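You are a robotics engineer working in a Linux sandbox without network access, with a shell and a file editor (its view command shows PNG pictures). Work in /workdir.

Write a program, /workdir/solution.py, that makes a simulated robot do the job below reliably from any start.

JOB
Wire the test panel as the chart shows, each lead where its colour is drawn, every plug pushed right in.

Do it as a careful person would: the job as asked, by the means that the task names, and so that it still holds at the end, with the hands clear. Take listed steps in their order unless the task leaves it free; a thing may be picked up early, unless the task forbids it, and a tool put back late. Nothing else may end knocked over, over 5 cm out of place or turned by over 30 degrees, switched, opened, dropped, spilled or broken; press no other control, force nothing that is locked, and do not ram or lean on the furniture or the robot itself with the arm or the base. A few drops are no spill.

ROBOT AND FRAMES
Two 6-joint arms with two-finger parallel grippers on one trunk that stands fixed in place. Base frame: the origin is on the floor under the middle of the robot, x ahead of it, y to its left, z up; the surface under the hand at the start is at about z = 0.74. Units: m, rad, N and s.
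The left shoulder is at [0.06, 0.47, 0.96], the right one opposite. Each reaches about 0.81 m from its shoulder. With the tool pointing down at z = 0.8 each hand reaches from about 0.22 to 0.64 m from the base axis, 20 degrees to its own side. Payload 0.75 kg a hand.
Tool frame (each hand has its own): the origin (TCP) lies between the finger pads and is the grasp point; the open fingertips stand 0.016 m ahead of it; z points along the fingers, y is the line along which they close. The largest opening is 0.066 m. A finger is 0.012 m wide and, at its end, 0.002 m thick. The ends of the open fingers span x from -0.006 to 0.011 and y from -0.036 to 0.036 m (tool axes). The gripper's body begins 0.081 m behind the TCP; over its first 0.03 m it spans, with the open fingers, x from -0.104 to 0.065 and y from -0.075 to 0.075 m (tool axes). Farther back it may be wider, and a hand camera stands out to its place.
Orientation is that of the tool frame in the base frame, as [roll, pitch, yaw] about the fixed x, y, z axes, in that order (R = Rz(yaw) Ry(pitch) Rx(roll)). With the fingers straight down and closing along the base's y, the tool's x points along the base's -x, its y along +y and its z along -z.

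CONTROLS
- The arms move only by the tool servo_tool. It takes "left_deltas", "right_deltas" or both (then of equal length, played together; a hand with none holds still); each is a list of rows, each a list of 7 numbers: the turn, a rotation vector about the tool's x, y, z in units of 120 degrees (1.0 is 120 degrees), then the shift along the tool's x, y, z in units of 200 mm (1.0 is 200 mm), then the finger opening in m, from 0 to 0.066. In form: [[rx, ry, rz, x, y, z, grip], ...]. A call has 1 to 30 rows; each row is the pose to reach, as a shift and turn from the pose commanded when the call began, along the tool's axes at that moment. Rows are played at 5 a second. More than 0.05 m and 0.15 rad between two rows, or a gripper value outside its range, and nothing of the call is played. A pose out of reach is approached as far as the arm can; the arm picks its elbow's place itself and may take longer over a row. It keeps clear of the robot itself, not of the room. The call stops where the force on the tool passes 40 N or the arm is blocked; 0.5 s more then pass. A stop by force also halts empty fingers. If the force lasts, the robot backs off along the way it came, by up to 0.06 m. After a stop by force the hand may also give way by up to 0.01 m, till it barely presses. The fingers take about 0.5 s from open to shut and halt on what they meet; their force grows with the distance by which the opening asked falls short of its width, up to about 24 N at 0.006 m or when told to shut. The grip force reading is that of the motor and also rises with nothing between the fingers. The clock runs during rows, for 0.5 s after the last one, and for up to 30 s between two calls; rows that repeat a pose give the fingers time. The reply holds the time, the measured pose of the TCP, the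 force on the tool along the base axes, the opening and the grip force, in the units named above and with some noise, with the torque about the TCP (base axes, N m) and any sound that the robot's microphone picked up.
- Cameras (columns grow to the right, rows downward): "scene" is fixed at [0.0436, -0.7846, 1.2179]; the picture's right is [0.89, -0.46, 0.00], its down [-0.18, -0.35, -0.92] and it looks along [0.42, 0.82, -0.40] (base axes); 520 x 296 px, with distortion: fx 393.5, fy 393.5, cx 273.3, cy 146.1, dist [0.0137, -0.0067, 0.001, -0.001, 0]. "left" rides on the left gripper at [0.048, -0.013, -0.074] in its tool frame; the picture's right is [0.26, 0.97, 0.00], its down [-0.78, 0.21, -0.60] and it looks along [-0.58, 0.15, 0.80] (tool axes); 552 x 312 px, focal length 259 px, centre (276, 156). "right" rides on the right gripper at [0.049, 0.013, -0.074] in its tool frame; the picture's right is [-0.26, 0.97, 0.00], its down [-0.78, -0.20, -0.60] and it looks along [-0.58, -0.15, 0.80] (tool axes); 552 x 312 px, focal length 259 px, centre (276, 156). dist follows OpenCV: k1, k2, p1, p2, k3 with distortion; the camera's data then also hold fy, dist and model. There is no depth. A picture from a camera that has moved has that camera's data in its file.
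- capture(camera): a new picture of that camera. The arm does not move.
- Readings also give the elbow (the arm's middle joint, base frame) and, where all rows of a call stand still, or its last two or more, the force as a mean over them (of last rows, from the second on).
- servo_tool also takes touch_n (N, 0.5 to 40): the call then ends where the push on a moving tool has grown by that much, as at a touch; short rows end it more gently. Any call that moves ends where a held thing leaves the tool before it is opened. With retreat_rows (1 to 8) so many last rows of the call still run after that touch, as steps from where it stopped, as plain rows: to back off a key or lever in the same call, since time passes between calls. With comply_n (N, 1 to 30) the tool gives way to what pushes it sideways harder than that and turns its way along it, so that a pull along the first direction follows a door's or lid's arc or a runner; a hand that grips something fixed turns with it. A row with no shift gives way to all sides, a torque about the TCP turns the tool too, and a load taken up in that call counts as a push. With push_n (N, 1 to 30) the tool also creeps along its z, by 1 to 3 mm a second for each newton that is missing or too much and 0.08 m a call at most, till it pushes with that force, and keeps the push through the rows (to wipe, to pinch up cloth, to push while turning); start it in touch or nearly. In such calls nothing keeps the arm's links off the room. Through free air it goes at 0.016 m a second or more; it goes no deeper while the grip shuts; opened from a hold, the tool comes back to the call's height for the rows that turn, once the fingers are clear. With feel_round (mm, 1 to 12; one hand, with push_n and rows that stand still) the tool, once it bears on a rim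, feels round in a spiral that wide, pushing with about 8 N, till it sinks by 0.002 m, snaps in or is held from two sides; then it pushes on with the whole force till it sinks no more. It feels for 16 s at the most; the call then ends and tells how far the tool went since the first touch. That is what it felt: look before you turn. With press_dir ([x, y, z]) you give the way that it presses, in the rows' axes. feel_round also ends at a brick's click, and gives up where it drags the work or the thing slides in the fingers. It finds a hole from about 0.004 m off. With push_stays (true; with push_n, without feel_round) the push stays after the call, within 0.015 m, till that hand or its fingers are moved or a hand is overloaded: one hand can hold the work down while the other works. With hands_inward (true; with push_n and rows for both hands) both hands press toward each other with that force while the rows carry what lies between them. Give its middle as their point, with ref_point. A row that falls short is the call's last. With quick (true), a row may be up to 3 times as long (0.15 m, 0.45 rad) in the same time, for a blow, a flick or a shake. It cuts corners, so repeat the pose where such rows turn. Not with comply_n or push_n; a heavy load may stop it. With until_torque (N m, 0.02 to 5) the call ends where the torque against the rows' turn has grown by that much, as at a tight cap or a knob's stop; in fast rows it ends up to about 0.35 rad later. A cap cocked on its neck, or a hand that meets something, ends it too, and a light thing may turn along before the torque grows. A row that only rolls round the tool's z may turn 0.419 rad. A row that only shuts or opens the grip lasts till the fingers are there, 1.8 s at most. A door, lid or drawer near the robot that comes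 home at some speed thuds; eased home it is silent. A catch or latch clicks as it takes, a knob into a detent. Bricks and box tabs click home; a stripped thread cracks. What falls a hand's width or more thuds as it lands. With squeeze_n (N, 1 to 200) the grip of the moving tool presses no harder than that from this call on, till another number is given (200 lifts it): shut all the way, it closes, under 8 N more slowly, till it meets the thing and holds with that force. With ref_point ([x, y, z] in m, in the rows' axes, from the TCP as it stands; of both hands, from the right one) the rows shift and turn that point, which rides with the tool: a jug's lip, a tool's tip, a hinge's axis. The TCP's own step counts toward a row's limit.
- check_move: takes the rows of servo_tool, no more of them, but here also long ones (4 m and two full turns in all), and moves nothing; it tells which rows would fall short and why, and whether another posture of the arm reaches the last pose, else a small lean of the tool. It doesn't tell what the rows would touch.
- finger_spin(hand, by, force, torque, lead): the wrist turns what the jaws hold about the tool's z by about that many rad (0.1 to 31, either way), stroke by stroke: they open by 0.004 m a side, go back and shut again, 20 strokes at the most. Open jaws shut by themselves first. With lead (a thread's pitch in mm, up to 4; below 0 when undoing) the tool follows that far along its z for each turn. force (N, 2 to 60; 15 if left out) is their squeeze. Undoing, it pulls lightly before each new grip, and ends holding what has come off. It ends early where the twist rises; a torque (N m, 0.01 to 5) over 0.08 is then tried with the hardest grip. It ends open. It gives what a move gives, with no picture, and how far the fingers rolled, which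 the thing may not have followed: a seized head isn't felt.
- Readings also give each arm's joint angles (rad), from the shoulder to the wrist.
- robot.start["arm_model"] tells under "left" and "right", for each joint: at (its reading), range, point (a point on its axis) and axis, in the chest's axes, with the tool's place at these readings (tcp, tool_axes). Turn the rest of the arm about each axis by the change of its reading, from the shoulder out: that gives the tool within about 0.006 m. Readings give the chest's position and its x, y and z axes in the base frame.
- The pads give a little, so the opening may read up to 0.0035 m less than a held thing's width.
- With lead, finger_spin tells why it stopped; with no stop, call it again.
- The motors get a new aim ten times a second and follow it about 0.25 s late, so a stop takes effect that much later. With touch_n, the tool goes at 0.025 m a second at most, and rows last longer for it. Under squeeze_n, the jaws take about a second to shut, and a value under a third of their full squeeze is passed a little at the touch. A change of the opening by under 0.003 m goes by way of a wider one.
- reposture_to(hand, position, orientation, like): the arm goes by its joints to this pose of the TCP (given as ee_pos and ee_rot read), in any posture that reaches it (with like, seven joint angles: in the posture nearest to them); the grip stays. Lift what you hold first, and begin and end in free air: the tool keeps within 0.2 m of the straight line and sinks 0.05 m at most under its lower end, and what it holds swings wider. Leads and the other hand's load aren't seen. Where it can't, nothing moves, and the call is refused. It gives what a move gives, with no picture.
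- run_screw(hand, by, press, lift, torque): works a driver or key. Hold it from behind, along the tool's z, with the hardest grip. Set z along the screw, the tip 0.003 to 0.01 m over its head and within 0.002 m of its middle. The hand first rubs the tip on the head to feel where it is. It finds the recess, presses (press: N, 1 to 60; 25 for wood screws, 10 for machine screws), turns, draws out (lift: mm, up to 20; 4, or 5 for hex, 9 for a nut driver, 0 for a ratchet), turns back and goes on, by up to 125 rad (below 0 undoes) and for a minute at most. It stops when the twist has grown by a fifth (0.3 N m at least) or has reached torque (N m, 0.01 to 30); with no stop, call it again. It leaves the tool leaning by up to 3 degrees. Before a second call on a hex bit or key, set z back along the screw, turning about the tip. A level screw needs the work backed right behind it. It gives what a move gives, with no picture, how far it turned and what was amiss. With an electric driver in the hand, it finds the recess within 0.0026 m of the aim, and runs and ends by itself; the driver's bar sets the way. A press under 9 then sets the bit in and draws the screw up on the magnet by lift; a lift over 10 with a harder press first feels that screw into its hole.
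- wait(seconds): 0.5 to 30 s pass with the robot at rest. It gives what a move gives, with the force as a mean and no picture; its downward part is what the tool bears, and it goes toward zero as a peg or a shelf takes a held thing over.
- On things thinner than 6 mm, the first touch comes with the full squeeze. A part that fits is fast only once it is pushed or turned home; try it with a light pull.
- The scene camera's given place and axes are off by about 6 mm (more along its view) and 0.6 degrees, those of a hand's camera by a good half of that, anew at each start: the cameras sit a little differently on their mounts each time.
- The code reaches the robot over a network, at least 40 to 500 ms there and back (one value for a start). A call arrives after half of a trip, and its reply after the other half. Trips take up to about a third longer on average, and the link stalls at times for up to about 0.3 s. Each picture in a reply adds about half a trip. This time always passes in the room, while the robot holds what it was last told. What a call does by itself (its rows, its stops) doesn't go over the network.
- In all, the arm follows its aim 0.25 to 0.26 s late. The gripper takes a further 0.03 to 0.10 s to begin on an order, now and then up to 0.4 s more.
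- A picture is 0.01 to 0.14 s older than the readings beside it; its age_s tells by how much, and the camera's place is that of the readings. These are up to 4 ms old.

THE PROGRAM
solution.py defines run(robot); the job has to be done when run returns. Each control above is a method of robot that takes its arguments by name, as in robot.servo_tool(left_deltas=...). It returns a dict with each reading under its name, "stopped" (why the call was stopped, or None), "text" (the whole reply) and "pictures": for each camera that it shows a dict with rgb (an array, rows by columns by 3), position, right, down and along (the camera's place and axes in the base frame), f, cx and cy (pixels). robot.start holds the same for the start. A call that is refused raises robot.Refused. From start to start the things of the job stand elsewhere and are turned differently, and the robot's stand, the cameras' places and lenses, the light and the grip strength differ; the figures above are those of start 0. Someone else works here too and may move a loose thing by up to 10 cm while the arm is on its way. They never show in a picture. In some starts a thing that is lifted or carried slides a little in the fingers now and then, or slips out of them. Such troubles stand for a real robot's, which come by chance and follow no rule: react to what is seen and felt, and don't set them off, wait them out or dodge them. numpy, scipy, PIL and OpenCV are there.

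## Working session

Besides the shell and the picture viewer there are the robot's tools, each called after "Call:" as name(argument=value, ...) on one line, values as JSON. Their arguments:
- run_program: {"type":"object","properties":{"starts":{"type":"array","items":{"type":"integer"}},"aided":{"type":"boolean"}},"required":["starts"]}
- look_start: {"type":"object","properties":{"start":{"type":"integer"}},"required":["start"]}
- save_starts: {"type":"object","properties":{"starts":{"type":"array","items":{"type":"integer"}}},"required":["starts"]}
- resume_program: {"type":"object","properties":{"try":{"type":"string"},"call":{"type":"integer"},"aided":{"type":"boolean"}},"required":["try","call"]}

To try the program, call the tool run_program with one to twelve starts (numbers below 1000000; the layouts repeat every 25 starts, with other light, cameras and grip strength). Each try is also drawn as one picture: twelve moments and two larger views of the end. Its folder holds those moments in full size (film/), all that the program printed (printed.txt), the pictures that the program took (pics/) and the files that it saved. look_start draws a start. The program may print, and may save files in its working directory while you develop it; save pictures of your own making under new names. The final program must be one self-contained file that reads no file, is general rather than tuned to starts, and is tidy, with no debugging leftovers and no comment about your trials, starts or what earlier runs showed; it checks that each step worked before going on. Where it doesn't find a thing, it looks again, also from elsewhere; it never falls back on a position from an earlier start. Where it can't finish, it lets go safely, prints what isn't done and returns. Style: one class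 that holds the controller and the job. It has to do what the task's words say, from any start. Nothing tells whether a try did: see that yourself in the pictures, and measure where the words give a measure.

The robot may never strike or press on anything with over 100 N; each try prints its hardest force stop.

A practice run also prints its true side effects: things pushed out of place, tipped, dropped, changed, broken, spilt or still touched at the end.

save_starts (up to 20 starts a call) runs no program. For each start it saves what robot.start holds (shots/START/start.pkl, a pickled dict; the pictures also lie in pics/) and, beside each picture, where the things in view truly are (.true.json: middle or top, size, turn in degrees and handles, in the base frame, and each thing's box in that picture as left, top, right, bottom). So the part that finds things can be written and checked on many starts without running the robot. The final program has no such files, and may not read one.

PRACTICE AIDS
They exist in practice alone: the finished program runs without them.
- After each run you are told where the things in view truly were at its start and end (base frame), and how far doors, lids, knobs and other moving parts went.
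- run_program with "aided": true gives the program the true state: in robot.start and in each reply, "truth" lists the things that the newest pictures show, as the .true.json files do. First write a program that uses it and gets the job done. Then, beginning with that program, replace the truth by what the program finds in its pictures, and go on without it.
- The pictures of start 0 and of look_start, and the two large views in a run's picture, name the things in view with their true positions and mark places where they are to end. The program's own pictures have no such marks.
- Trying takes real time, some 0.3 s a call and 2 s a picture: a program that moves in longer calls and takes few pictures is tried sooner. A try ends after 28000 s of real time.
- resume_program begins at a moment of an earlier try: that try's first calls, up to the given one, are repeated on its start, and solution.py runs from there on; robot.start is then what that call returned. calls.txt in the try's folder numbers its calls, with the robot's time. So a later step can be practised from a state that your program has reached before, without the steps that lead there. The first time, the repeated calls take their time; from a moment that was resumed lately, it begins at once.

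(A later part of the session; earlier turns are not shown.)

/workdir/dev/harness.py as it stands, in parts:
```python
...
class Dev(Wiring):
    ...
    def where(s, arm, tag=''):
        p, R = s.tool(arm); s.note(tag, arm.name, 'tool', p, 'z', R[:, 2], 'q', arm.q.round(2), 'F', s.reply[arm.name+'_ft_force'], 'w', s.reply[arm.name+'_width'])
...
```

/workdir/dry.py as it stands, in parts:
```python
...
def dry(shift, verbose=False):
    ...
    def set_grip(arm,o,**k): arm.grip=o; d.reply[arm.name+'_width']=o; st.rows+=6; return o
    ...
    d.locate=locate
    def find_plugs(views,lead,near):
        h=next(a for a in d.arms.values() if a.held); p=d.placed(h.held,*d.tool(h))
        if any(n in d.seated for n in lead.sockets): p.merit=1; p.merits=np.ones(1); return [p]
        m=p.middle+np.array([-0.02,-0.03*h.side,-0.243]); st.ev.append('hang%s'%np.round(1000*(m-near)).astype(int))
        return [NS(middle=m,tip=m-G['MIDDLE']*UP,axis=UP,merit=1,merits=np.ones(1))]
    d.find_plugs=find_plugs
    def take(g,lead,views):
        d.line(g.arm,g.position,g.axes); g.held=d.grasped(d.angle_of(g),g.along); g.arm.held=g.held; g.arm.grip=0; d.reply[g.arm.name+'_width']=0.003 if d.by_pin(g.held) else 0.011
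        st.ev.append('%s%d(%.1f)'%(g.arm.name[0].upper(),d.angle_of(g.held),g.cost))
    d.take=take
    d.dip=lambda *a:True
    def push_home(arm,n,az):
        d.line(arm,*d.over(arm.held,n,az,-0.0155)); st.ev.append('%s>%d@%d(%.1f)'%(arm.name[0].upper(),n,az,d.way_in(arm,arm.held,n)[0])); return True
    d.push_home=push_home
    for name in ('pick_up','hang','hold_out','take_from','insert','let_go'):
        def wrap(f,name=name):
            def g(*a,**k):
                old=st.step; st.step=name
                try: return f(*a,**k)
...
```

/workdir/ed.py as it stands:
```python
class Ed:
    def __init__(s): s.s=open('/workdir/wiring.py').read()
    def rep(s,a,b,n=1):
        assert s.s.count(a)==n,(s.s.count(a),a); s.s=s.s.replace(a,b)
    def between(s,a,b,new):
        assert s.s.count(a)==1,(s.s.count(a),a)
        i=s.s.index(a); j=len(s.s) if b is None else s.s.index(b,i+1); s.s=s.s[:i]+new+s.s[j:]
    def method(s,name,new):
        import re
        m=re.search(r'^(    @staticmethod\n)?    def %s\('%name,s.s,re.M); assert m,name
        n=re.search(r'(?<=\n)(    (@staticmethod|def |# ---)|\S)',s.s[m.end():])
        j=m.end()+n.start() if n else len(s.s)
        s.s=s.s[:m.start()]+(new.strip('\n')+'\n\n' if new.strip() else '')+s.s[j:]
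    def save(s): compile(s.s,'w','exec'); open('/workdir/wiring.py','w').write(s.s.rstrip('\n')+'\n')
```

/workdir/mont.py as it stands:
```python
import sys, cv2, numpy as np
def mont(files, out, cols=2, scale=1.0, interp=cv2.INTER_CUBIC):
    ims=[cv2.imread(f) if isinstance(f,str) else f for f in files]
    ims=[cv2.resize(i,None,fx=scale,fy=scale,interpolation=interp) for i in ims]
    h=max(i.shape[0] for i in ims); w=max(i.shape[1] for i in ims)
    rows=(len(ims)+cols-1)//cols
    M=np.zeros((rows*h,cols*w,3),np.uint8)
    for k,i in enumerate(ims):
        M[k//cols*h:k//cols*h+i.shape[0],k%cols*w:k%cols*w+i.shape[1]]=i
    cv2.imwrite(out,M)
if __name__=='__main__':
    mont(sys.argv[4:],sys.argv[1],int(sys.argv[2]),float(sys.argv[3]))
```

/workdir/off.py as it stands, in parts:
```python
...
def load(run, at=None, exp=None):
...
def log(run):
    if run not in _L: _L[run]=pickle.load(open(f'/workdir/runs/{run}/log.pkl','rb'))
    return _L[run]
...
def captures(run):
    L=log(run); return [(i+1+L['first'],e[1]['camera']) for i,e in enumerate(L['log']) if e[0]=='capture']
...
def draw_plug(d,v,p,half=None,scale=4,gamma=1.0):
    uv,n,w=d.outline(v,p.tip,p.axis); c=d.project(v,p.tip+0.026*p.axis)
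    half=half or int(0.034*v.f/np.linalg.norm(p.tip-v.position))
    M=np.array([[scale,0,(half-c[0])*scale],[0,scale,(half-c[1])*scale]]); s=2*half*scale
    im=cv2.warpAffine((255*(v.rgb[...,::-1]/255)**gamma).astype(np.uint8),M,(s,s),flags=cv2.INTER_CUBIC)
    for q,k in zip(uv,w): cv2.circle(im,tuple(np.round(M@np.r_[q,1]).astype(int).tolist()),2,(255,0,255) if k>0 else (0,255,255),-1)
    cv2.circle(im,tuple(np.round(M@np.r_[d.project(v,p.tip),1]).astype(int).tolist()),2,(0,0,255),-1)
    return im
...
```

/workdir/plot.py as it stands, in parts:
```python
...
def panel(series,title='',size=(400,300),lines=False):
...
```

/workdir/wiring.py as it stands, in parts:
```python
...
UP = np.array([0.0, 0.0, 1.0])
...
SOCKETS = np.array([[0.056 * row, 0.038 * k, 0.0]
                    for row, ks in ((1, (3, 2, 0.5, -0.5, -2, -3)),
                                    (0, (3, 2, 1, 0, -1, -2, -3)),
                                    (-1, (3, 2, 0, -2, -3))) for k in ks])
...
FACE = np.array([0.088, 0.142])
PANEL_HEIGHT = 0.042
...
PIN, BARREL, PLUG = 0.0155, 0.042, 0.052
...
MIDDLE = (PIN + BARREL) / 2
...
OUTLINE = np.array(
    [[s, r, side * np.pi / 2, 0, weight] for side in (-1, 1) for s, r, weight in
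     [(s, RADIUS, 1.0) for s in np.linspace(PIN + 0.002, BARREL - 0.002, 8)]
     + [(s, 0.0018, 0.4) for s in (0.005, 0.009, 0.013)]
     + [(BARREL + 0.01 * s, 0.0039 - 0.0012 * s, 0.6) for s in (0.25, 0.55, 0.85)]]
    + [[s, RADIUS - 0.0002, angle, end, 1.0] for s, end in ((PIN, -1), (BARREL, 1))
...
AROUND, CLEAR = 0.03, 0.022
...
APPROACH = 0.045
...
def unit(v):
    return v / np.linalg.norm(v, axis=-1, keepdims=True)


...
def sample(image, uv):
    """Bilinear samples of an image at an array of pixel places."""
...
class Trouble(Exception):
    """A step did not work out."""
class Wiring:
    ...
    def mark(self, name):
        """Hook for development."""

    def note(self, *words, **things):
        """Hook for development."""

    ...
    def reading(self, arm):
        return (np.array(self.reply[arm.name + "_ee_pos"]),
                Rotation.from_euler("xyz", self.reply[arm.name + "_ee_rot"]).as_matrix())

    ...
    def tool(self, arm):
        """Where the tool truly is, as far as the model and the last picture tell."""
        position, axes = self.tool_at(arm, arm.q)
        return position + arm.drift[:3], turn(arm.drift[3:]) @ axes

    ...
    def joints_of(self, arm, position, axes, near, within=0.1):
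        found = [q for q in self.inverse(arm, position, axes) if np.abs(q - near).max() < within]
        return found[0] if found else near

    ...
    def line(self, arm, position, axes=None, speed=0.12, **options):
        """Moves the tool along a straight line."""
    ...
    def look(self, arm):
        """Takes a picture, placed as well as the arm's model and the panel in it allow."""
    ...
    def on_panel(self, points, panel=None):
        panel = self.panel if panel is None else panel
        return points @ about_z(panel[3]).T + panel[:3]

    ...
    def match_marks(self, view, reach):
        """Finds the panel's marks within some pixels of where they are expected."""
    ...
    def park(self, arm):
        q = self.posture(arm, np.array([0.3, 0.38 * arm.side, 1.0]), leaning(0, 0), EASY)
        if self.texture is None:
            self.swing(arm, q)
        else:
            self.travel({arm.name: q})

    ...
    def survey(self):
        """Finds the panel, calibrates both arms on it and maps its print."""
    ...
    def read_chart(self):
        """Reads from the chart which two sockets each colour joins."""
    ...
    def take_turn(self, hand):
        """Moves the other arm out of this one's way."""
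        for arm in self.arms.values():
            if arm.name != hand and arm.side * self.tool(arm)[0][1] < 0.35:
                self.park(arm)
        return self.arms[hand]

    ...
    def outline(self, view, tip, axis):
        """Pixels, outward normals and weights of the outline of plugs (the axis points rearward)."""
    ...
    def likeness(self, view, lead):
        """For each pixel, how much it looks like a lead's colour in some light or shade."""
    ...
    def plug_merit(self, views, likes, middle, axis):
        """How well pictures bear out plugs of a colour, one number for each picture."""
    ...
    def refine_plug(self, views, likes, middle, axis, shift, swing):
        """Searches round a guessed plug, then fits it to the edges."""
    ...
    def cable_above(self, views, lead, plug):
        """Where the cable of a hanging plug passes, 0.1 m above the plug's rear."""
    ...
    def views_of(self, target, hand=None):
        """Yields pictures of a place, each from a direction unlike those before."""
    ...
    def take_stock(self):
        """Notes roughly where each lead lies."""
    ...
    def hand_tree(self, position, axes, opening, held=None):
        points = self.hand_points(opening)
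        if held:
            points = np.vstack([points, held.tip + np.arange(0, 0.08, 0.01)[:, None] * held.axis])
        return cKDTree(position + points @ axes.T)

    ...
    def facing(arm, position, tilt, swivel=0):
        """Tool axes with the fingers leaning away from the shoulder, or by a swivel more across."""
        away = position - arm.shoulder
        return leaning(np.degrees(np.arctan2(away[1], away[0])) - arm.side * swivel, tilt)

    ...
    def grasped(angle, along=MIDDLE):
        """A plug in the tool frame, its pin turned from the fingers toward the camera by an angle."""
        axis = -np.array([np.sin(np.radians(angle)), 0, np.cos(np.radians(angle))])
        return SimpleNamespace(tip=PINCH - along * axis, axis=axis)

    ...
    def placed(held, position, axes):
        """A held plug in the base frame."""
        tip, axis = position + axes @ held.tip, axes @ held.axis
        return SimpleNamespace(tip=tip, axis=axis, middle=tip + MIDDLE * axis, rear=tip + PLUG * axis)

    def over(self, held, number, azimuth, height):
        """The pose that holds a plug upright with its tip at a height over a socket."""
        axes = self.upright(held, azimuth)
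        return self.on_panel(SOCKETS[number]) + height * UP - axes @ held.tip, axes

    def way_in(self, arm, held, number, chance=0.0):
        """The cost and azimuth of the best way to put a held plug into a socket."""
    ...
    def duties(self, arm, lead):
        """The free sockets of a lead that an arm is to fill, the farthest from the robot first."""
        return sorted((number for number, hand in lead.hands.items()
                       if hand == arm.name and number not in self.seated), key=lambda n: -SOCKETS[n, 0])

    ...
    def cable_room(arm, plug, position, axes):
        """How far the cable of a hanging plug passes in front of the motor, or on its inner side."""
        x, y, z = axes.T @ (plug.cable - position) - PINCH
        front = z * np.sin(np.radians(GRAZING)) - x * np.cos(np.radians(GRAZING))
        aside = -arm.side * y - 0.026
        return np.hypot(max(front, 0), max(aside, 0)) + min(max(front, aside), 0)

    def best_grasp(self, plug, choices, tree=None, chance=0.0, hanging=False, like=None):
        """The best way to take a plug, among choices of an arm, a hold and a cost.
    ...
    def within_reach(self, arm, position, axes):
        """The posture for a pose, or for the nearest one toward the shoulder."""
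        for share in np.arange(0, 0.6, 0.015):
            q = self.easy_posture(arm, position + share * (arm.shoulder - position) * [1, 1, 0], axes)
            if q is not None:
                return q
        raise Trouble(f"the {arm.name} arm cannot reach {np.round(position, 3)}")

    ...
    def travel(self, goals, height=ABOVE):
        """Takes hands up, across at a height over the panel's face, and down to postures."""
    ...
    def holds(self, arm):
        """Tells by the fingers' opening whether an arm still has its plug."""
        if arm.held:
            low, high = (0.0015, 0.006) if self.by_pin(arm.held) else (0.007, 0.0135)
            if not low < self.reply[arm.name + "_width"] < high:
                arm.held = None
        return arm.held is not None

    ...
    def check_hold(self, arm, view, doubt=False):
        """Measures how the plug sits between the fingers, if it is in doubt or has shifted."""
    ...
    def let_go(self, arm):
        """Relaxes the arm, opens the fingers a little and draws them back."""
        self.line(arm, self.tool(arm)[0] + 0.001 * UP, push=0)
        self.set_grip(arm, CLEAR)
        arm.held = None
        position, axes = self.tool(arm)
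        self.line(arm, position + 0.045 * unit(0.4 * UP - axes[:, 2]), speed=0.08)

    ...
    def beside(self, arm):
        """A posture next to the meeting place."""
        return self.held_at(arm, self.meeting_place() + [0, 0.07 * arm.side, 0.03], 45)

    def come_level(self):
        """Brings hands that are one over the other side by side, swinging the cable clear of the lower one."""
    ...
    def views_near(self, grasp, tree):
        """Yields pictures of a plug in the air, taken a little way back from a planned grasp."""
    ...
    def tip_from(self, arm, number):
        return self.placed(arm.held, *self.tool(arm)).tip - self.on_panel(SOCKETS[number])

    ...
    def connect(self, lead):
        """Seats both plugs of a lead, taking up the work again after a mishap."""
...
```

```bash
cd /workdir; cat > t.py <<'E'
from ed import Ed
e=Ed()
e.rep('''    def insert(self, arm, lead, number):''','''    def stand_off(self, views, lead, number):
        """How far pictures show a plug standing out of its socket, and how well they show it."""
        rises = np.arange(-0.002, 0.016, 0.00025)
        tips = self.on_panel(SOCKETS[number]) + (rises - PIN)[:, None] * UP
        along, end = OUTLINE[:, 0], OUTLINE[:, 3]
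        scores, tones = np.zeros(len(rises)), []
        for view in (view for view in views if view.fixed):
            like = self.likeness(view, lead)
            uv, normals, weights = self.outline(view, tips, np.tile(UP, (len(rises), 1)))
            weights = weights * (along >= PIN) * np.where((end != 0) | (along > BARREL), 1, 0.3)
            weights *= sample(view.fingers, uv) == 0
            step = np.linalg.norm(sample(view.smooth, uv + normals) - sample(view.smooth, uv - normals), axis=-1)
            own = sample(like, uv - 2 * normals) - 0.5 * sample(like, uv + 2 * normals)
            scores += (weights * step / (step + 25) * (0.6 + own)).sum(axis=-1)
        return rises[scores.argmax()], scores

    def insert(self, arm, lead, number):''')
e.save()
E
python t.py; cat > t.py <<'E'
from off import *
import re
for run in ('038_start0','038_start6','038_start8','038_start21'):
    L=log(run); d,G=load(run,sorted(L['states'])[0])
    for l in open(f'runs/{run}/notes.txt'):
        w=l.split()
        if w[3]=='SEAT':
            n=int(w[0]); k=int(w[4]); lead=next(x for x in d.leads if k in x.sockets); vs=[view(run,c,d) for c in (n-1,n)]
            out=[]
            for vv in ([vs[0]],[vs[1]],vs):
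                r,s=d.stand_off(vv,lead,k); out.append('%5.2f (%.1f, at0 %.1f)'%(1000*r,s.max(),s[6:11].max()))
            print(run[4:],k,lead.colour.round(),*out)
run='037_start8'; L=log(run); d,G=load(run,43); lead=next(x for x in d.leads if 5 in x.sockets)
for n,c in captures(run):
    if n>149 and n in L['meta'] and L['meta'][n]['fixed']:
        r,s=d.stand_off([view(run,n,d)],lead,5); print(n,c,'%5.2f (%.1f, at0 %.1f)'%(1000*r,s.max(),s[6:11].max()),end=' | ')
E
python t.py
```

```text
start0 5 [238. 209.  59.] -0.50 (20.7, at0 20.7)  1.25 (22.6, at0 22.4) -0.50 (43.0, at0 43.0)
start0 12 [238. 209.  59.]  0.00 (19.9, at0 19.9) -1.00 (23.3, at0 23.0) -0.75 (43.0, at0 42.8)
start0 0 [54. 54. 55.] -0.25 (26.4, at0 26.4) -1.25 (27.3, at0 26.9) -0.25 (53.0, at0 53.0)
start0 6 [54. 54. 55.] -1.25 (21.0, at0 20.5) -2.00 (27.5, at0 26.8) -1.75 (48.5, at0 46.4)
start6 5 [235. 207.  57.]  0.25 (21.5, at0 21.5) -1.25 (21.1, at0 20.6)  0.25 (42.1, at0 42.1)
start6 12 [235. 207.  57.]  0.25 (20.9, at0 20.9)  1.00 (23.0, at0 22.7)  0.25 (43.4, at0 43.4)
start8 5 [238. 208.  73.] -0.50 (24.2, at0 24.2) -0.25 (20.8, at0 20.8) -0.50 (44.8, at0 44.8)
start8 12 [238. 208.  73.]  0.50 (22.5, at0 22.5) -0.25 (19.0, at0 19.0)  0.25 (40.9, at0 40.9)
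start8 0 [55. 53. 53.] -0.50 (27.0, at0 27.0) -0.25 (25.5, at0 25.5) -0.50 (52.4, at0 52.4)
start8 6 [55. 53. 53.] -0.50 (26.1, at0 26.1) -2.00 (28.4, at0 27.5) -0.75 (53.6, at0 53.6)
start8 3 [244. 140.  65.]  0.25 (22.4, at0 22.4) -0.25 (24.5, at0 24.5)  0.00 (46.7, at0 46.7)
start8 4 [244. 140.  65.]  0.25 (19.1, at0 19.1)  0.50 (21.8, at0 21.8)  0.50 (40.8, at0 40.8)
start8 1 [205.  70.  65.] -0.25 (18.2, at0 18.2) -0.25 (24.9, at0 24.9) -0.25 (43.1, at0 43.1)
start8 2 [205.  70.  65.]  0.00 (23.4, at0 23.4)  0.00 (21.5, at0 21.5)  0.00 (44.9, at0 44.9)
start8 9 [126.  79. 176.] -0.50 (22.9, at0 22.9) -0.50 (24.2, at0 24.2) -0.50 (47.1, at0 47.1)
start21 5 [229. 209.  54.]  0.50 (21.0, at0 21.0) -1.00 (20.7, at0 20.6)  0.25 (40.8, at0 40.8)
start21 12 [229. 209.  54.] -0.50 (20.2, at0 20.2)  0.25 (23.1, at0 23.1) -0.25 (42.2, at0 42.2)
start21 1 [210.  67.  61.]  0.00 (20.8, at0 20.8) -0.75 (25.4, at0 25.3) -0.25 (45.7, at0 45.7)
start21 2 [210.  67.  61.]  0.50 (24.1, at0 24.1)  0.00 (21.3, at0 21.3)  0.50 (44.9, at0 44.9)
start21 0 [57. 56. 57.]  0.25 (23.4, at0 23.4) -0.75 (26.2, at0 26.1)  0.00 (48.2, at0 48.2)
158 right 15.75 (12.9, at0 7.5) | 160 right -0.75 (19.6, at0 19.5) | 162 right 14.00 (0.4, at0 0.0) | 166 right -2.00 (0.0, at0 0.0) | 168 right -2.00 (0.0, at0 0.0) | 170 right -2.00 (0.0, at0 0.0) | 175 right  1.75 (7.5, at0 5.7) | 177 right -2.00 (0.0, at0 0.0) | 178 left  0.25 (17.9, at0 17.9) | 186 right -1.00 (2.6, at0 2.5) | 187 left  0.25 (18.1, at0 18.1) | 194 right -1.75 (3.3, at0 2.4) | 195 left  0.25 (17.4, at0 17.4) | 206 right -1.50 (2.6, at0 0.0) | 207 left  2.75 (17.7, at0 17.6) | 214 right -1.25 (3.3, at0 2.3) | 215 left  0.25 (17.4, at0 17.4) | 222 right -1.75 (3.5, at0 2.0) | 223 left  2.50 (17.9, at0 17.5) | 228 right -1.50 (2.5, at0 2.2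) | 229 left  2.50 (18.4, at0 17.6) | 238 right -1.50 (2.6, at0 2.4) | 239 left  2.50 (17.8, at0 17.5) | 249 right -2.00 (0.0, at0 0.0) | 250 left  2.50 (18.0, at0 18.0) | 254 right -2.00 (0.0, at0 0.0) | 
```

```bash
cd /workdir; cat > t.py <<'E'
from off import *
import re
ims=[]
for run,at,ns,k in (('038_start0',102,(106,108),5),('038_start8',103,(106,108),5),('038_start8',286,(289,291),3),('038_start21',232,(235,237),1),('038_start21',368,(372,374),0),('038_start21',368,(376,378),0),('038_start21',368,(387,389),0),('038_start21',368,(396,398),0)):
    L=log(run); d,G=load(run,at); lead=next(x for x in d.leads if k in x.sockets)
    h=next(a for a in d.arms.values() if a.held)
    j=ns[0]-1
    while L['log'][j][0]!='servo_tool': j-=1
    d.reply=L['log'][j][2]; h.q=d.joints_of(h,*d.reading(h),np.array(d.reply[h.name+'_joint angles'])[G['JOINTS']]); h.drift=np.zeros(6)
    ex=d.placed(h.held,*d.tool(h)); vs=[view(run,n,d) for n in ns]; likes=[d.likeness(v,lead) for v in vs]
    p=d.refine_plug(vs,likes,ex.middle,ex.axis,0.006,0.25)
    tr=min((x for x in L['log'][ns[0]-1][2]['truth'] if x['name'].endswith('plug')),key=lambda x:np.linalg.norm(x['centre']-ex.middle))
    print(run,ns,'exp',ex.middle.round(3),ex.axis.round(2),'fit',p.middle.round(3),p.axis.round(2),p.merits.round(2),p.support.round(2),'truth',tr['centre'],tr['tilt'])
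    ims+=[cv2.resize(draw_plug(d,v,p,gamma=0.6),(300,300)) for v in vs]
mont(ims,'v/a.png',6,1.0)
E
python t.py
```

```text
038_start0 (106, 108) exp [ 0.406 -0.052  0.936] [0.03 0.05 1.  ] fit [ 0.402 -0.054  0.937] [0.12 0.15 0.98] [0.8  0.86] [0.32 0.5 ] truth [0.4, -0.056, 0.933] 4
038_start8 (106, 108) exp [ 0.462 -0.095  0.93 ] [0.02 0.19 0.98] fit [ 0.461 -0.095  0.932] [0.03 0.21 0.98] [0.6  0.64] [0.61 0.57] truth [0.461, -0.096, 0.929] 12
038_start8 (289, 291) exp [ 0.433 -0.033  0.931] [0.02 0.17 0.98] fit [ 0.433 -0.03   0.929] [0.11 0.16 0.98] [0.66 0.64] [0.5 0.5] truth [0.432, -0.031, 0.928] 4
038_start21 (235, 237) exp [0.447 0.057 0.933] [-0.02  0.37  0.93] fit [0.448 0.056 0.929] [-0.07  0.46  0.88] [0.76 0.73] [0.43 0.49] truth [0.448, 0.059, 0.928] 22
038_start21 (372, 374) exp [0.46  0.085 0.932] [ 0.01 -0.11  0.99] fit [0.461 0.087 0.931] [ 0.08 -0.12  0.99] [0.62 0.52] [0.39 0.45] truth [0.461, 0.091, 0.928] 3
038_start21 (376, 378) exp [0.461 0.086 0.932] [ 0.01 -0.11  0.99] fit [0.461 0.088 0.932] [-0.   -0.04  1.  ] [0.6  0.64] [0.64 0.5 ] truth [0.461, 0.091, 0.928] 3
038_start21 (387, 389) exp [0.458 0.084 0.93 ] [-0.03  0.4   0.92] fit [0.458 0.088 0.929] [-0.01  0.43  0.9 ] [0.57 0.54] [0.53 0.48] truth [0.459, 0.088, 0.925] 27
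038_start21 (396, 398) exp [0.459 0.085 0.935] [ 0.01 -0.12  0.99] fit [0.458 0.088 0.935] [ 0.07 -0.09  0.99] [0.74 0.71] [0.44 0.58] truth [0.46, 0.09, 0.931] 3
```

```bash
cd /workdir; cat > t.py <<'E'
from ed import Ed
e=Ed()
e.between('''        hanging = not any(number in self.seated for number in lead.sockets)''','''        grasp = self.best_grasp(plugs[0], choices, tree, 0.1''','''        loose = not any(number in self.seated for number in lead.sockets)
        tree = self.hand_tree(*self.tool(holder), self.reply[holder.name + "_width"], loose and holder.held)
        hanging = loose and bool(self.duties(arm, lead))
        grasp = self.best_grasp(expected, choices, tree, 0.3 * lead.mishaps, hanging)
        if grasp.cost == np.inf:
            raise Trouble("a plug cannot be handed over")
        views = []
        for view, merit in zip(self.views_near(grasp, tree), (None, 0.55 if loose else 0.4, 0.4, 0.3)):
            views.append(view)
            if not merit:
                continue
            likes = [self.likeness(view, lead) for view in views]
            plugs = [] if loose else [self.refine_plug(views, likes, expected.middle, expected.axis, 0.006, 0.25)]
            if loose or plugs[0].merit < merit:
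                plugs = self.find_plugs(views, lead, expected.middle, 0.1 if loose else 0.03)
            plugs = [plug for plug in plugs if plug.merit > merit and plug.axis @ expected.axis > 0.3]
            self.note("in air", [(p.middle.round(3).tolist(), p.axis.round(2).tolist(), p.merits.round(2).tolist()) for p in (plugs or [])[:2]])
            if plugs:
                break
        else:
            raise Trouble("a plug was not seen in the air")
        if hanging:
            plugs[0].cable = self.cable_above(views, lead, plugs[0])
''')
e.rep('def find_plugs(self, views, lead, near=None):','def find_plugs(self, views, lead, near=None, within=None):')
e.rep('np.linalg.norm(middles - near, axis=1) < 0.1','np.linalg.norm(middles - near, axis=1) < within')
e.rep('grasp.axes[:, 2], self.cable_room(arm, grasp.plug, grasp.position, grasp.axes))','grasp.axes[:, 2], hanging and self.cable_room(arm, grasp.plug, grasp.position, grasp.axes))')
e.method('unplug','''
    def unplug(self, lead, number):
        """Pulls a plug out again, so as to get at the other end of its lead."""
        arm, held = self.take_turn(lead.hands[number]), self.grasped(45)
        del self.seated[number]
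        azimuth = self.way_in(arm, held, number, 0.2 * lead.mishaps)[1]
        self.seated[number] = lead
        if azimuth is None:
            raise Trouble("a plug cannot be reached")
        arm.grip = CLEAR
        position, axes = self.over(held, number, azimuth, -PIN)
        self.travel({arm.name: self.within_reach(arm, position + APPROACH * unit(0.4 * UP - axes[:, 2]), axes)})
        self.draw_out(arm, held, number, azimuth)

    def draw_out(self, arm, held, number, azimuth):
        """Grasps a seated plug from a few centimetres off and pulls it out of its socket."""
        position, axes = self.over(held, number, azimuth, -PIN)
        for back in (0.015, 0, 0):
            self.look(arm)
            self.line(arm, position - back * axes[:, 2], axes, speed=0.05)
        try:
            self.set_grip(arm, 0.0)
            arm.held = held
            self.check_hold(arm, self.look(arm), True)
            for pull in (6, 12):
                self.line(arm, self.tool(arm)[0] + 0.022 * UP, speed=0.03, push=-pull)
                self.check_hold(arm, self.look(arm), True)
                if self.tip_from(arm, number)[2] > -0.002:
                    del self.seated[number]
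                    return
            raise Trouble("a plug did not come out")
        except Trouble:
            self.let_go(arm)
            raise
''')
e.method('stand_off','''
    def stand_off(self, view, lead, number):
        """How far a close picture shows a plug standing out of its socket."""
        rises = np.arange(-0.002, 0.016, 0.00025)
        tips = self.on_panel(SOCKETS[number]) + (rises - PIN)[:, None] * UP
        along, end, like = OUTLINE[:, 0], OUTLINE[:, 3], self.likeness(view, lead)
        uv, normals, weights = self.outline(view, tips, np.tile(UP, (len(rises), 1)))
        weights *= (along >= PIN) * np.where((end != 0) | (along > BARREL), 1, 0.3) * (sample(view.fingers, uv) == 0)
        step = np.linalg.norm(sample(view.smooth, uv + normals) - sample(view.smooth, uv - normals), axis=-1)
        own = sample(like, uv - 2 * normals) - 0.5 * sample(like, uv + 2 * normals)
        scores = (weights * step / (step + 25) * (0.6 + own)).sum(axis=-1) - 100 * np.abs(rises)
        self.note("SEAT", number, view.fixed, 1000 * rises[scores.argmax()], scores.max(), scores[6:11].max())
        return rises[scores.argmax()] if view.fixed else 0
''')
e.rep('''                self.seated[number] = lead
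                self.let_go(arm)
                views = [self.look(arm), self.look(other)]
                return self.note("SEAT", number, [view.fixed for view in views])
''','''                self.seated[number], held = lead, arm.held
                self.let_go(arm)
                if lead.mishaps < 4 and all(self.stand_off(self.look(arm), lead, number) > 0.0016 for _ in range(2)):
                    self.draw_out(arm, held, number, azimuth)
                    raise Trouble("a plug did not go right in")
                return
''')
e.rep('''    def order(self, lead):''','''    def put_down(self):
        """Lays what the hands still hold on the mat in front of the panel."""
        for arm in self.arms.values():
            try:
                if self.holds(arm):
                    place = self.on_panel(np.array([-FACE[0] - 0.04, 0.06 * arm.side, 0.02 - PANEL_HEIGHT]))
                    self.come_level()
                    self.travel({each.name: self.beside(each) for each in self.arms.values()})
                    self.line(arm, place + 0.02 * UP, self.facing(arm, place, 10), speed=0.08)
                    self.let_go(arm)
            except Trouble as trouble:
                self.note(trouble)
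        for arm in self.arms.values():
            if arm.grip < CLEAR:
                self.set_grip(arm, CLEAR)
                arm.held = None

    def inspect(self):
        """Looks over the panel, and strikes out the plugs that are not in their sockets."""
        seated, self.seated = self.seated, {}
        views = []
        try:
            for spot in ((0, 0.06, 0), (0, -0.06, 0)):
                self.seated = seated
                views += [view for view in islice(self.views_of(self.on_panel(np.array(spot))), 2) if view.fixed]
            self.seated = {}
            bare = [self.match_marks(view, 3)[0] for view in views]
        finally:
            self.seated = seated
        for number, lead in list(seated.items()):
            socket = self.on_panel(SOCKETS[number])
            merits = self.plug_merit(views, [self.likeness(view, lead) for view in views],
                                     socket[None] + (MIDDLE - PIN) * UP, UP[None]).ravel()
            empty = [(np.linalg.norm(marks - socket, axis=1) < 0.001).any() for marks in bare]
            self.note("inspect", number, merits, empty)
            if any(empty) and merits.max() < 0.45:
                del seated[number]

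    def order(self, lead):''')
e.s+='''
    def wire(self):
        """Does the whole job."""
        self.survey()
        self.read_chart()
        self.take_stock()
        self.leads.sort(key=self.order)
        for _ in range(3):
            for lead in self.leads:
                self.connect(lead)
                self.put_down()
            self.inspect()
            if len(self.seated) == len(SOCKETS):
                return
'''
e.save()
E
python t.py; cat > dev/job.py <<'E'
LEADS = 9; MAXT = 7
def experiment(d):
    if d.panel is None:
        d.survey(); d.read_chart(); d.take_stock(); d.leads.sort(key=d.order)
        d.note('PLACES', [(l.sockets, None if l.place is None else l.place.round(3).tolist()) for l in d.leads]); d.mark('stock')
    try:
        for lead in [l for l in d.leads if not all(n in d.seated for n in l.sockets)][:LEADS]:
            d.connect(lead); d.put_down(); d.save()
        d.inspect(); d.mark('end')
        for a in d.arms.values(): d.park(a)
    finally:
        print('SEATED', sorted(d.seated), 'troubles', getattr(d, 'troubles', 0), 'cpu', round(time.process_time()))
E
sed -i 's/def find_plugs(views,lead,near):/def find_plugs(views,lead,near,within=0):/; s/    d.dip=lambda \*a:True/    d.dip=lambda *a:True; d.stand_off=lambda *a:0; d.cable_above=lambda v,l,p:p.middle+[0.01,0,0.123]; d.likeness=lambda *a:None; d.refine_plug=lambda *a:find_plugs([],st.lead,None)[0]/' dry.py;  (python dry.py 1 > v/d1.txt 2>&1 &  python dry.py 7 > v/d7.txt 2>&1; wait); cat v/d1.txt v/d7.txt
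```

```text
(5, 12) R48(0.8) hang[15  4 -6] L85(1.1) R>5@10(0.4) R40(0.5) R>12@10(0.4) 97s ['gap 0.009 let_go', 'slack 0.039 insert']
(3, 4) L48(0.5) hang[15 -4 -6] R45(1.4) L>3@-25(0.2) R>4@-20(1.2) 72s 
(1, 2) R48(1.0) hang[15  4 -6] L45(0.9) L>1@-15(0.3) R>2@15(0.7) 69s 
(0, 6) R48(0.5) hang[15  4 -6] L45(1.1) L>0@-70(0.6) R>6@35(0.2) 67s 
(9, 15) L48(0.6) hang[15 -4 -6] R45(0.8) L>9@-25(0.3) R>15@25(0.3) 70s 
(8, 17) L48(1.1) hang[15 -4 -6] R45(0.9) L>8@-20(0.8) R>17@20(0.4) 70s 
(7, 16) L48(1.4) hang[15 -4 -6] R45(1.3) L>7@-15(1.1) R>16@15(0.8) 72s 
(10, 13) R48(2.1) hang[15  4 -6] L45(0.9) R>10@-30(1.8) L>13@-20(0.4) 72s 
(11, 14) R48(1.9) hang[15  4 -6] L45(1.3) R>11@90(1.6) L>14@-15(0.8) 72s 
shift (0, 0) sim 664.6 cpu 158
(5, 12) L48(0.4) hang[15 -3 -6] R50(0.9) L>5@-25(0.2) R>12@20(0.3) 61s ['lim 0.068 pick_up']
(3, 4) L48(0.6) hang[15 -3 -6] R40(1.8) L>3@-10(0.4) R>4@35(0.9) 72s 
(1, 2) R48(4.3) hang[16  3 -6] L45(0.9) hang[15 -3 -6] R85(1.1) L>1@-65(0.4) L29(1.0) L>2@-35(0.6) 111s ['gap 0.009 let_go', 'slack 0.040 insert']
(0, 6) !!pick_up:a lead lies where no hand can take it !!pick_up:a lead lies where no hand can take it !!pick_up:a lead lies where no hand can take it !!pick_up:a lead lies where no hand can take it !!pick_up:a lead lies where no hand can take it !!pick_up:a lead lies where no hand can take it !!pick_up:a lead lies where no hand can take it !!pick_up:a lead lies where no hand can take it !!pick_up:a lead lies where no hand can take it 80s 
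(9, 15) L48(0.7) hang[15 -3 -6] R50(0.8) L>9@-15(0.4) R>15@30(0.2) 69s 
(8, 17) L48(0.9) hang[15 -3 -6] R45(0.8) L>8@-70(0.6) R>17@20(0.3) 69s 
(7, 16) L48(0.9) hang[15 -3 -6] R45(1.3) L>7@-70(0.6) R>16@15(0.7) 69s 
(10, 13) R48(1.8) hang[16  3 -6] L45(1.0) R>10@30(1.5) L>13@-5(0.5) 73s 
(11, 14) R48(1.8) hang[16  3 -6] L45(1.4) R>11@90(1.5) L>14@-10(0.8) 70s 
shift (0.05, 0.1) sim 675.6 cpu 155
```

```bash
cd /workdir && ls && wc -l wiring.py && cat dry.py && cat dev/job.py && cat mk.py
```

```text
dev
dry.py
ed.py
hw.py
lg.py
mk.py
mont.py
off.py
pics
plot.py
runs
shots
solution.py
start0
t.py
tr.py
v
wiring.py
1966 wiring.py
"""kinematic dry run of the planning"""
from off import *
import time, copy
def dry(shift, verbose=False):
    d,G=load('037_start0',43); S=G['SOCKETS']; UP=G['UP']; NS=SimpleNamespace
    [setattr(a,'held',None) for a in d.arms.values()]; d.random=np.random.default_rng(0); d.reply=dict(d.reply); d.quiet=not verbose; d.mark=lambda *a:None
    sh=np.r_[shift,0]; d.panel=d.panel+np.r_[sh,0]
    homes={(7,16):(0.29,1),(9,15):(0.37,1),(3,4):(0.45,1),(8,17):(0.53,1),(10,13):(0.29,-1),(1,2):(0.37,-1),(11,14):(0.45,-1),(0,6):(0.53,-1),(5,12):(0.292,0)}
    st=NS(rows=0,lead=None,hung=None,step='',ev=[],worst={})
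    def rears():
        r=[d.placed(a.held,*d.tool(a)).rear for a in d.arms.values() if a.held]
        if st.step.startswith('take_from') and len(r)==2 and any(n in d.seated for n in st.lead.sockets): r=r[:1]
        return r+[d.on_panel(S[n])+0.0365*UP for n in st.lead.sockets if n in d.seated and not (st.step=='let_go' and len(r)==2)] if st.lead else []
    def follow(paths,speed=0.2,hold=0,push=None):
        n=len(next(iter(paths.values()))); st.rows+=n+4
        for k in range(n):
            for h,p in paths.items(): d.arms[h].q=p[k]
            poses=[(*d.tool(a),a.grip if a.grip>0 else 0.011) for a in d.arms.values()]
            m=dict(room=min(d.room(*p)[0] for p in poses), gap=d.gap(d.hand_tree(*poses[0]),*poses[1]))
            r=rears(); m['slack']=0.29-max([np.linalg.norm(a-b) for a in r for b in r]+[0])
            m['q4']=min(a.q[4] for a in d.arms.values()); m['lim']=min(np.minimum(a.q-a.limits[0],a.limits[1]-a.q).min() for a in d.arms.values())
            for key,v in m.items():
                if v<st.worst.get(key,(9,))[0]: st.worst[key]=(v,st.step)
    d.follow=follow
    def set_grip(arm,o,**k): arm.grip=o; d.reply[arm.name+'_width']=o; st.rows+=6; return o
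    d.set_grip=set_grip; d.look=lambda arm:None; d.check_hold=lambda *a:True; d.measure_hold=lambda a:None
    def locate(lead):
        x,s=homes[lead.sockets]; y={1:0.18,-1:-0.24,0:0.03}[s]; ax=np.array([0,s or -1,0.]); 
        list(G['islice'](d.views_of(np.array([x,y,0.757])+sh),2))
        return [NS(tip=np.array([x+e,y,0.757])+sh-0.026*ax,axis=ax,middle=np.array([x+e,y,0.757])+sh+0.003*ax) for e in (-0.02,0.02)],[]
    d.locate=locate
    def find_plugs(views,lead,near,within=0):
        h=next(a for a in d.arms.values() if a.held); p=d.placed(h.held,*d.tool(h))
        if any(n in d.seated for n in lead.sockets): p.merit=1; p.merits=np.ones(1); return [p]
        m=p.middle+np.array([-0.02,-0.03*h.side,-0.243]); st.ev.append('hang%s'%np.round(1000*(m-near)).astype(int))
        return [NS(middle=m,tip=m-G['MIDDLE']*UP,axis=UP,merit=1,merits=np.ones(1))]
    d.find_plugs=find_plugs
    def take(g,lead,views):
        d.line(g.arm,g.position,g.axes); g.held=d.grasped(d.angle_of(g),g.along); g.arm.held=g.held; g.arm.grip=0; d.reply[g.arm.name+'_width']=0.003 if d.by_pin(g.held) else 0.011
        st.ev.append('%s%d(%.1f)'%(g.arm.name[0].upper(),d.angle_of(g.held),g.cost))
    d.take=take
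    d.dip=lambda *a:True; d.stand_off=lambda *a:0; d.cable_above=lambda v,l,p:p.middle+[0.01,0,0.123]; d.likeness=lambda *a:None; d.refine_plug=lambda *a:find_plugs([],st.lead,None)[0]
    def push_home(arm,n,az):
        d.line(arm,*d.over(arm.held,n,az,-0.0155)); st.ev.append('%s>%d@%d(%.1f)'%(arm.name[0].upper(),n,az,d.way_in(arm,arm.held,n)[0])); return True
    d.push_home=push_home
    for name in ('pick_up','hang','hold_out','take_from','insert','let_go'):
        def wrap(f,name=name):
            def g(*a,**k):
                old=st.step; st.step=name
                try: return f(*a,**k)
                except G['Trouble'] as t:
                    if not old: st.ev.append('!!%s:%s'%(name,t)); 
                    raise
                finally: st.step=old
            return g
        setattr(d,name,wrap(getattr(d,name)))
    for l in d.leads: l.place=np.array([homes[l.sockets][0],{1:0.18,-1:-0.24,0:0.03}[homes[l.sockets][1]],0.757])+sh
    d.leads.sort(key=d.order); t0=time.time()
    for lead in d.leads:
        st.lead=lead; st.ev=[]; st.worst={}; r0=st.rows
        d.connect(lead)
        w=st.worst; bad=[f'{k} {w[k][0]:.3f} {w[k][1]}' for k,lim in dict(room=-0.002,gap=0.015,slack=0.04,q4=0.15,lim=0.1).items() if w[k][0]<lim]
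        print(lead.sockets,' '.join(st.ev[:12]),'%ds'%((st.rows-r0)/5),bad or '')
        for a in d.arms.values(): a.held=None
    print('shift',shift,'sim',st.rows/5,'cpu',round(time.time()-t0))
if __name__=='__main__':
    shifts=[(x,y) for x in (0,0.05) for y in (-0.05,0,0.05,0.1)]
    for i in sys.argv[1:]: dry(shifts[int(i)])
LEADS = 9; MAXT = 7
def experiment(d):
    if d.panel is None:
        d.survey(); d.read_chart(); d.take_stock(); d.leads.sort(key=d.order)
        d.note('PLACES', [(l.sockets, None if l.place is None else l.place.round(3).tolist()) for l in d.leads]); d.mark('stock')
    try:
        for lead in [l for l in d.leads if not all(n in d.seated for n in l.sockets)][:LEADS]:
            d.connect(lead); d.put_down(); d.save()
        d.inspect(); d.mark('end')
        for a in d.arms.values(): d.park(a)
    finally:
        print('SEATED', sorted(d.seated), 'troubles', getattr(d, 'troubles', 0), 'cpu', round(time.process_time()))
"""mk.py experiment [run call]: builds solution.py for development"""
import sys, pickle, base64
s=open('wiring.py').read()+open('dev/harness.py').read()+open('dev/lib1.py').read()+open(f'dev/{sys.argv[1]}.py').read()
if len(sys.argv)>2:
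    d=pickle.load(open(f'runs/{sys.argv[2]}/log.pkl','rb')); print(sorted(d['states']))
    s+='\nBLOB = %r\n'%base64.b64encode(d['states'][int(sys.argv[3])]).decode()
open('solution.py','w').write(s)
```

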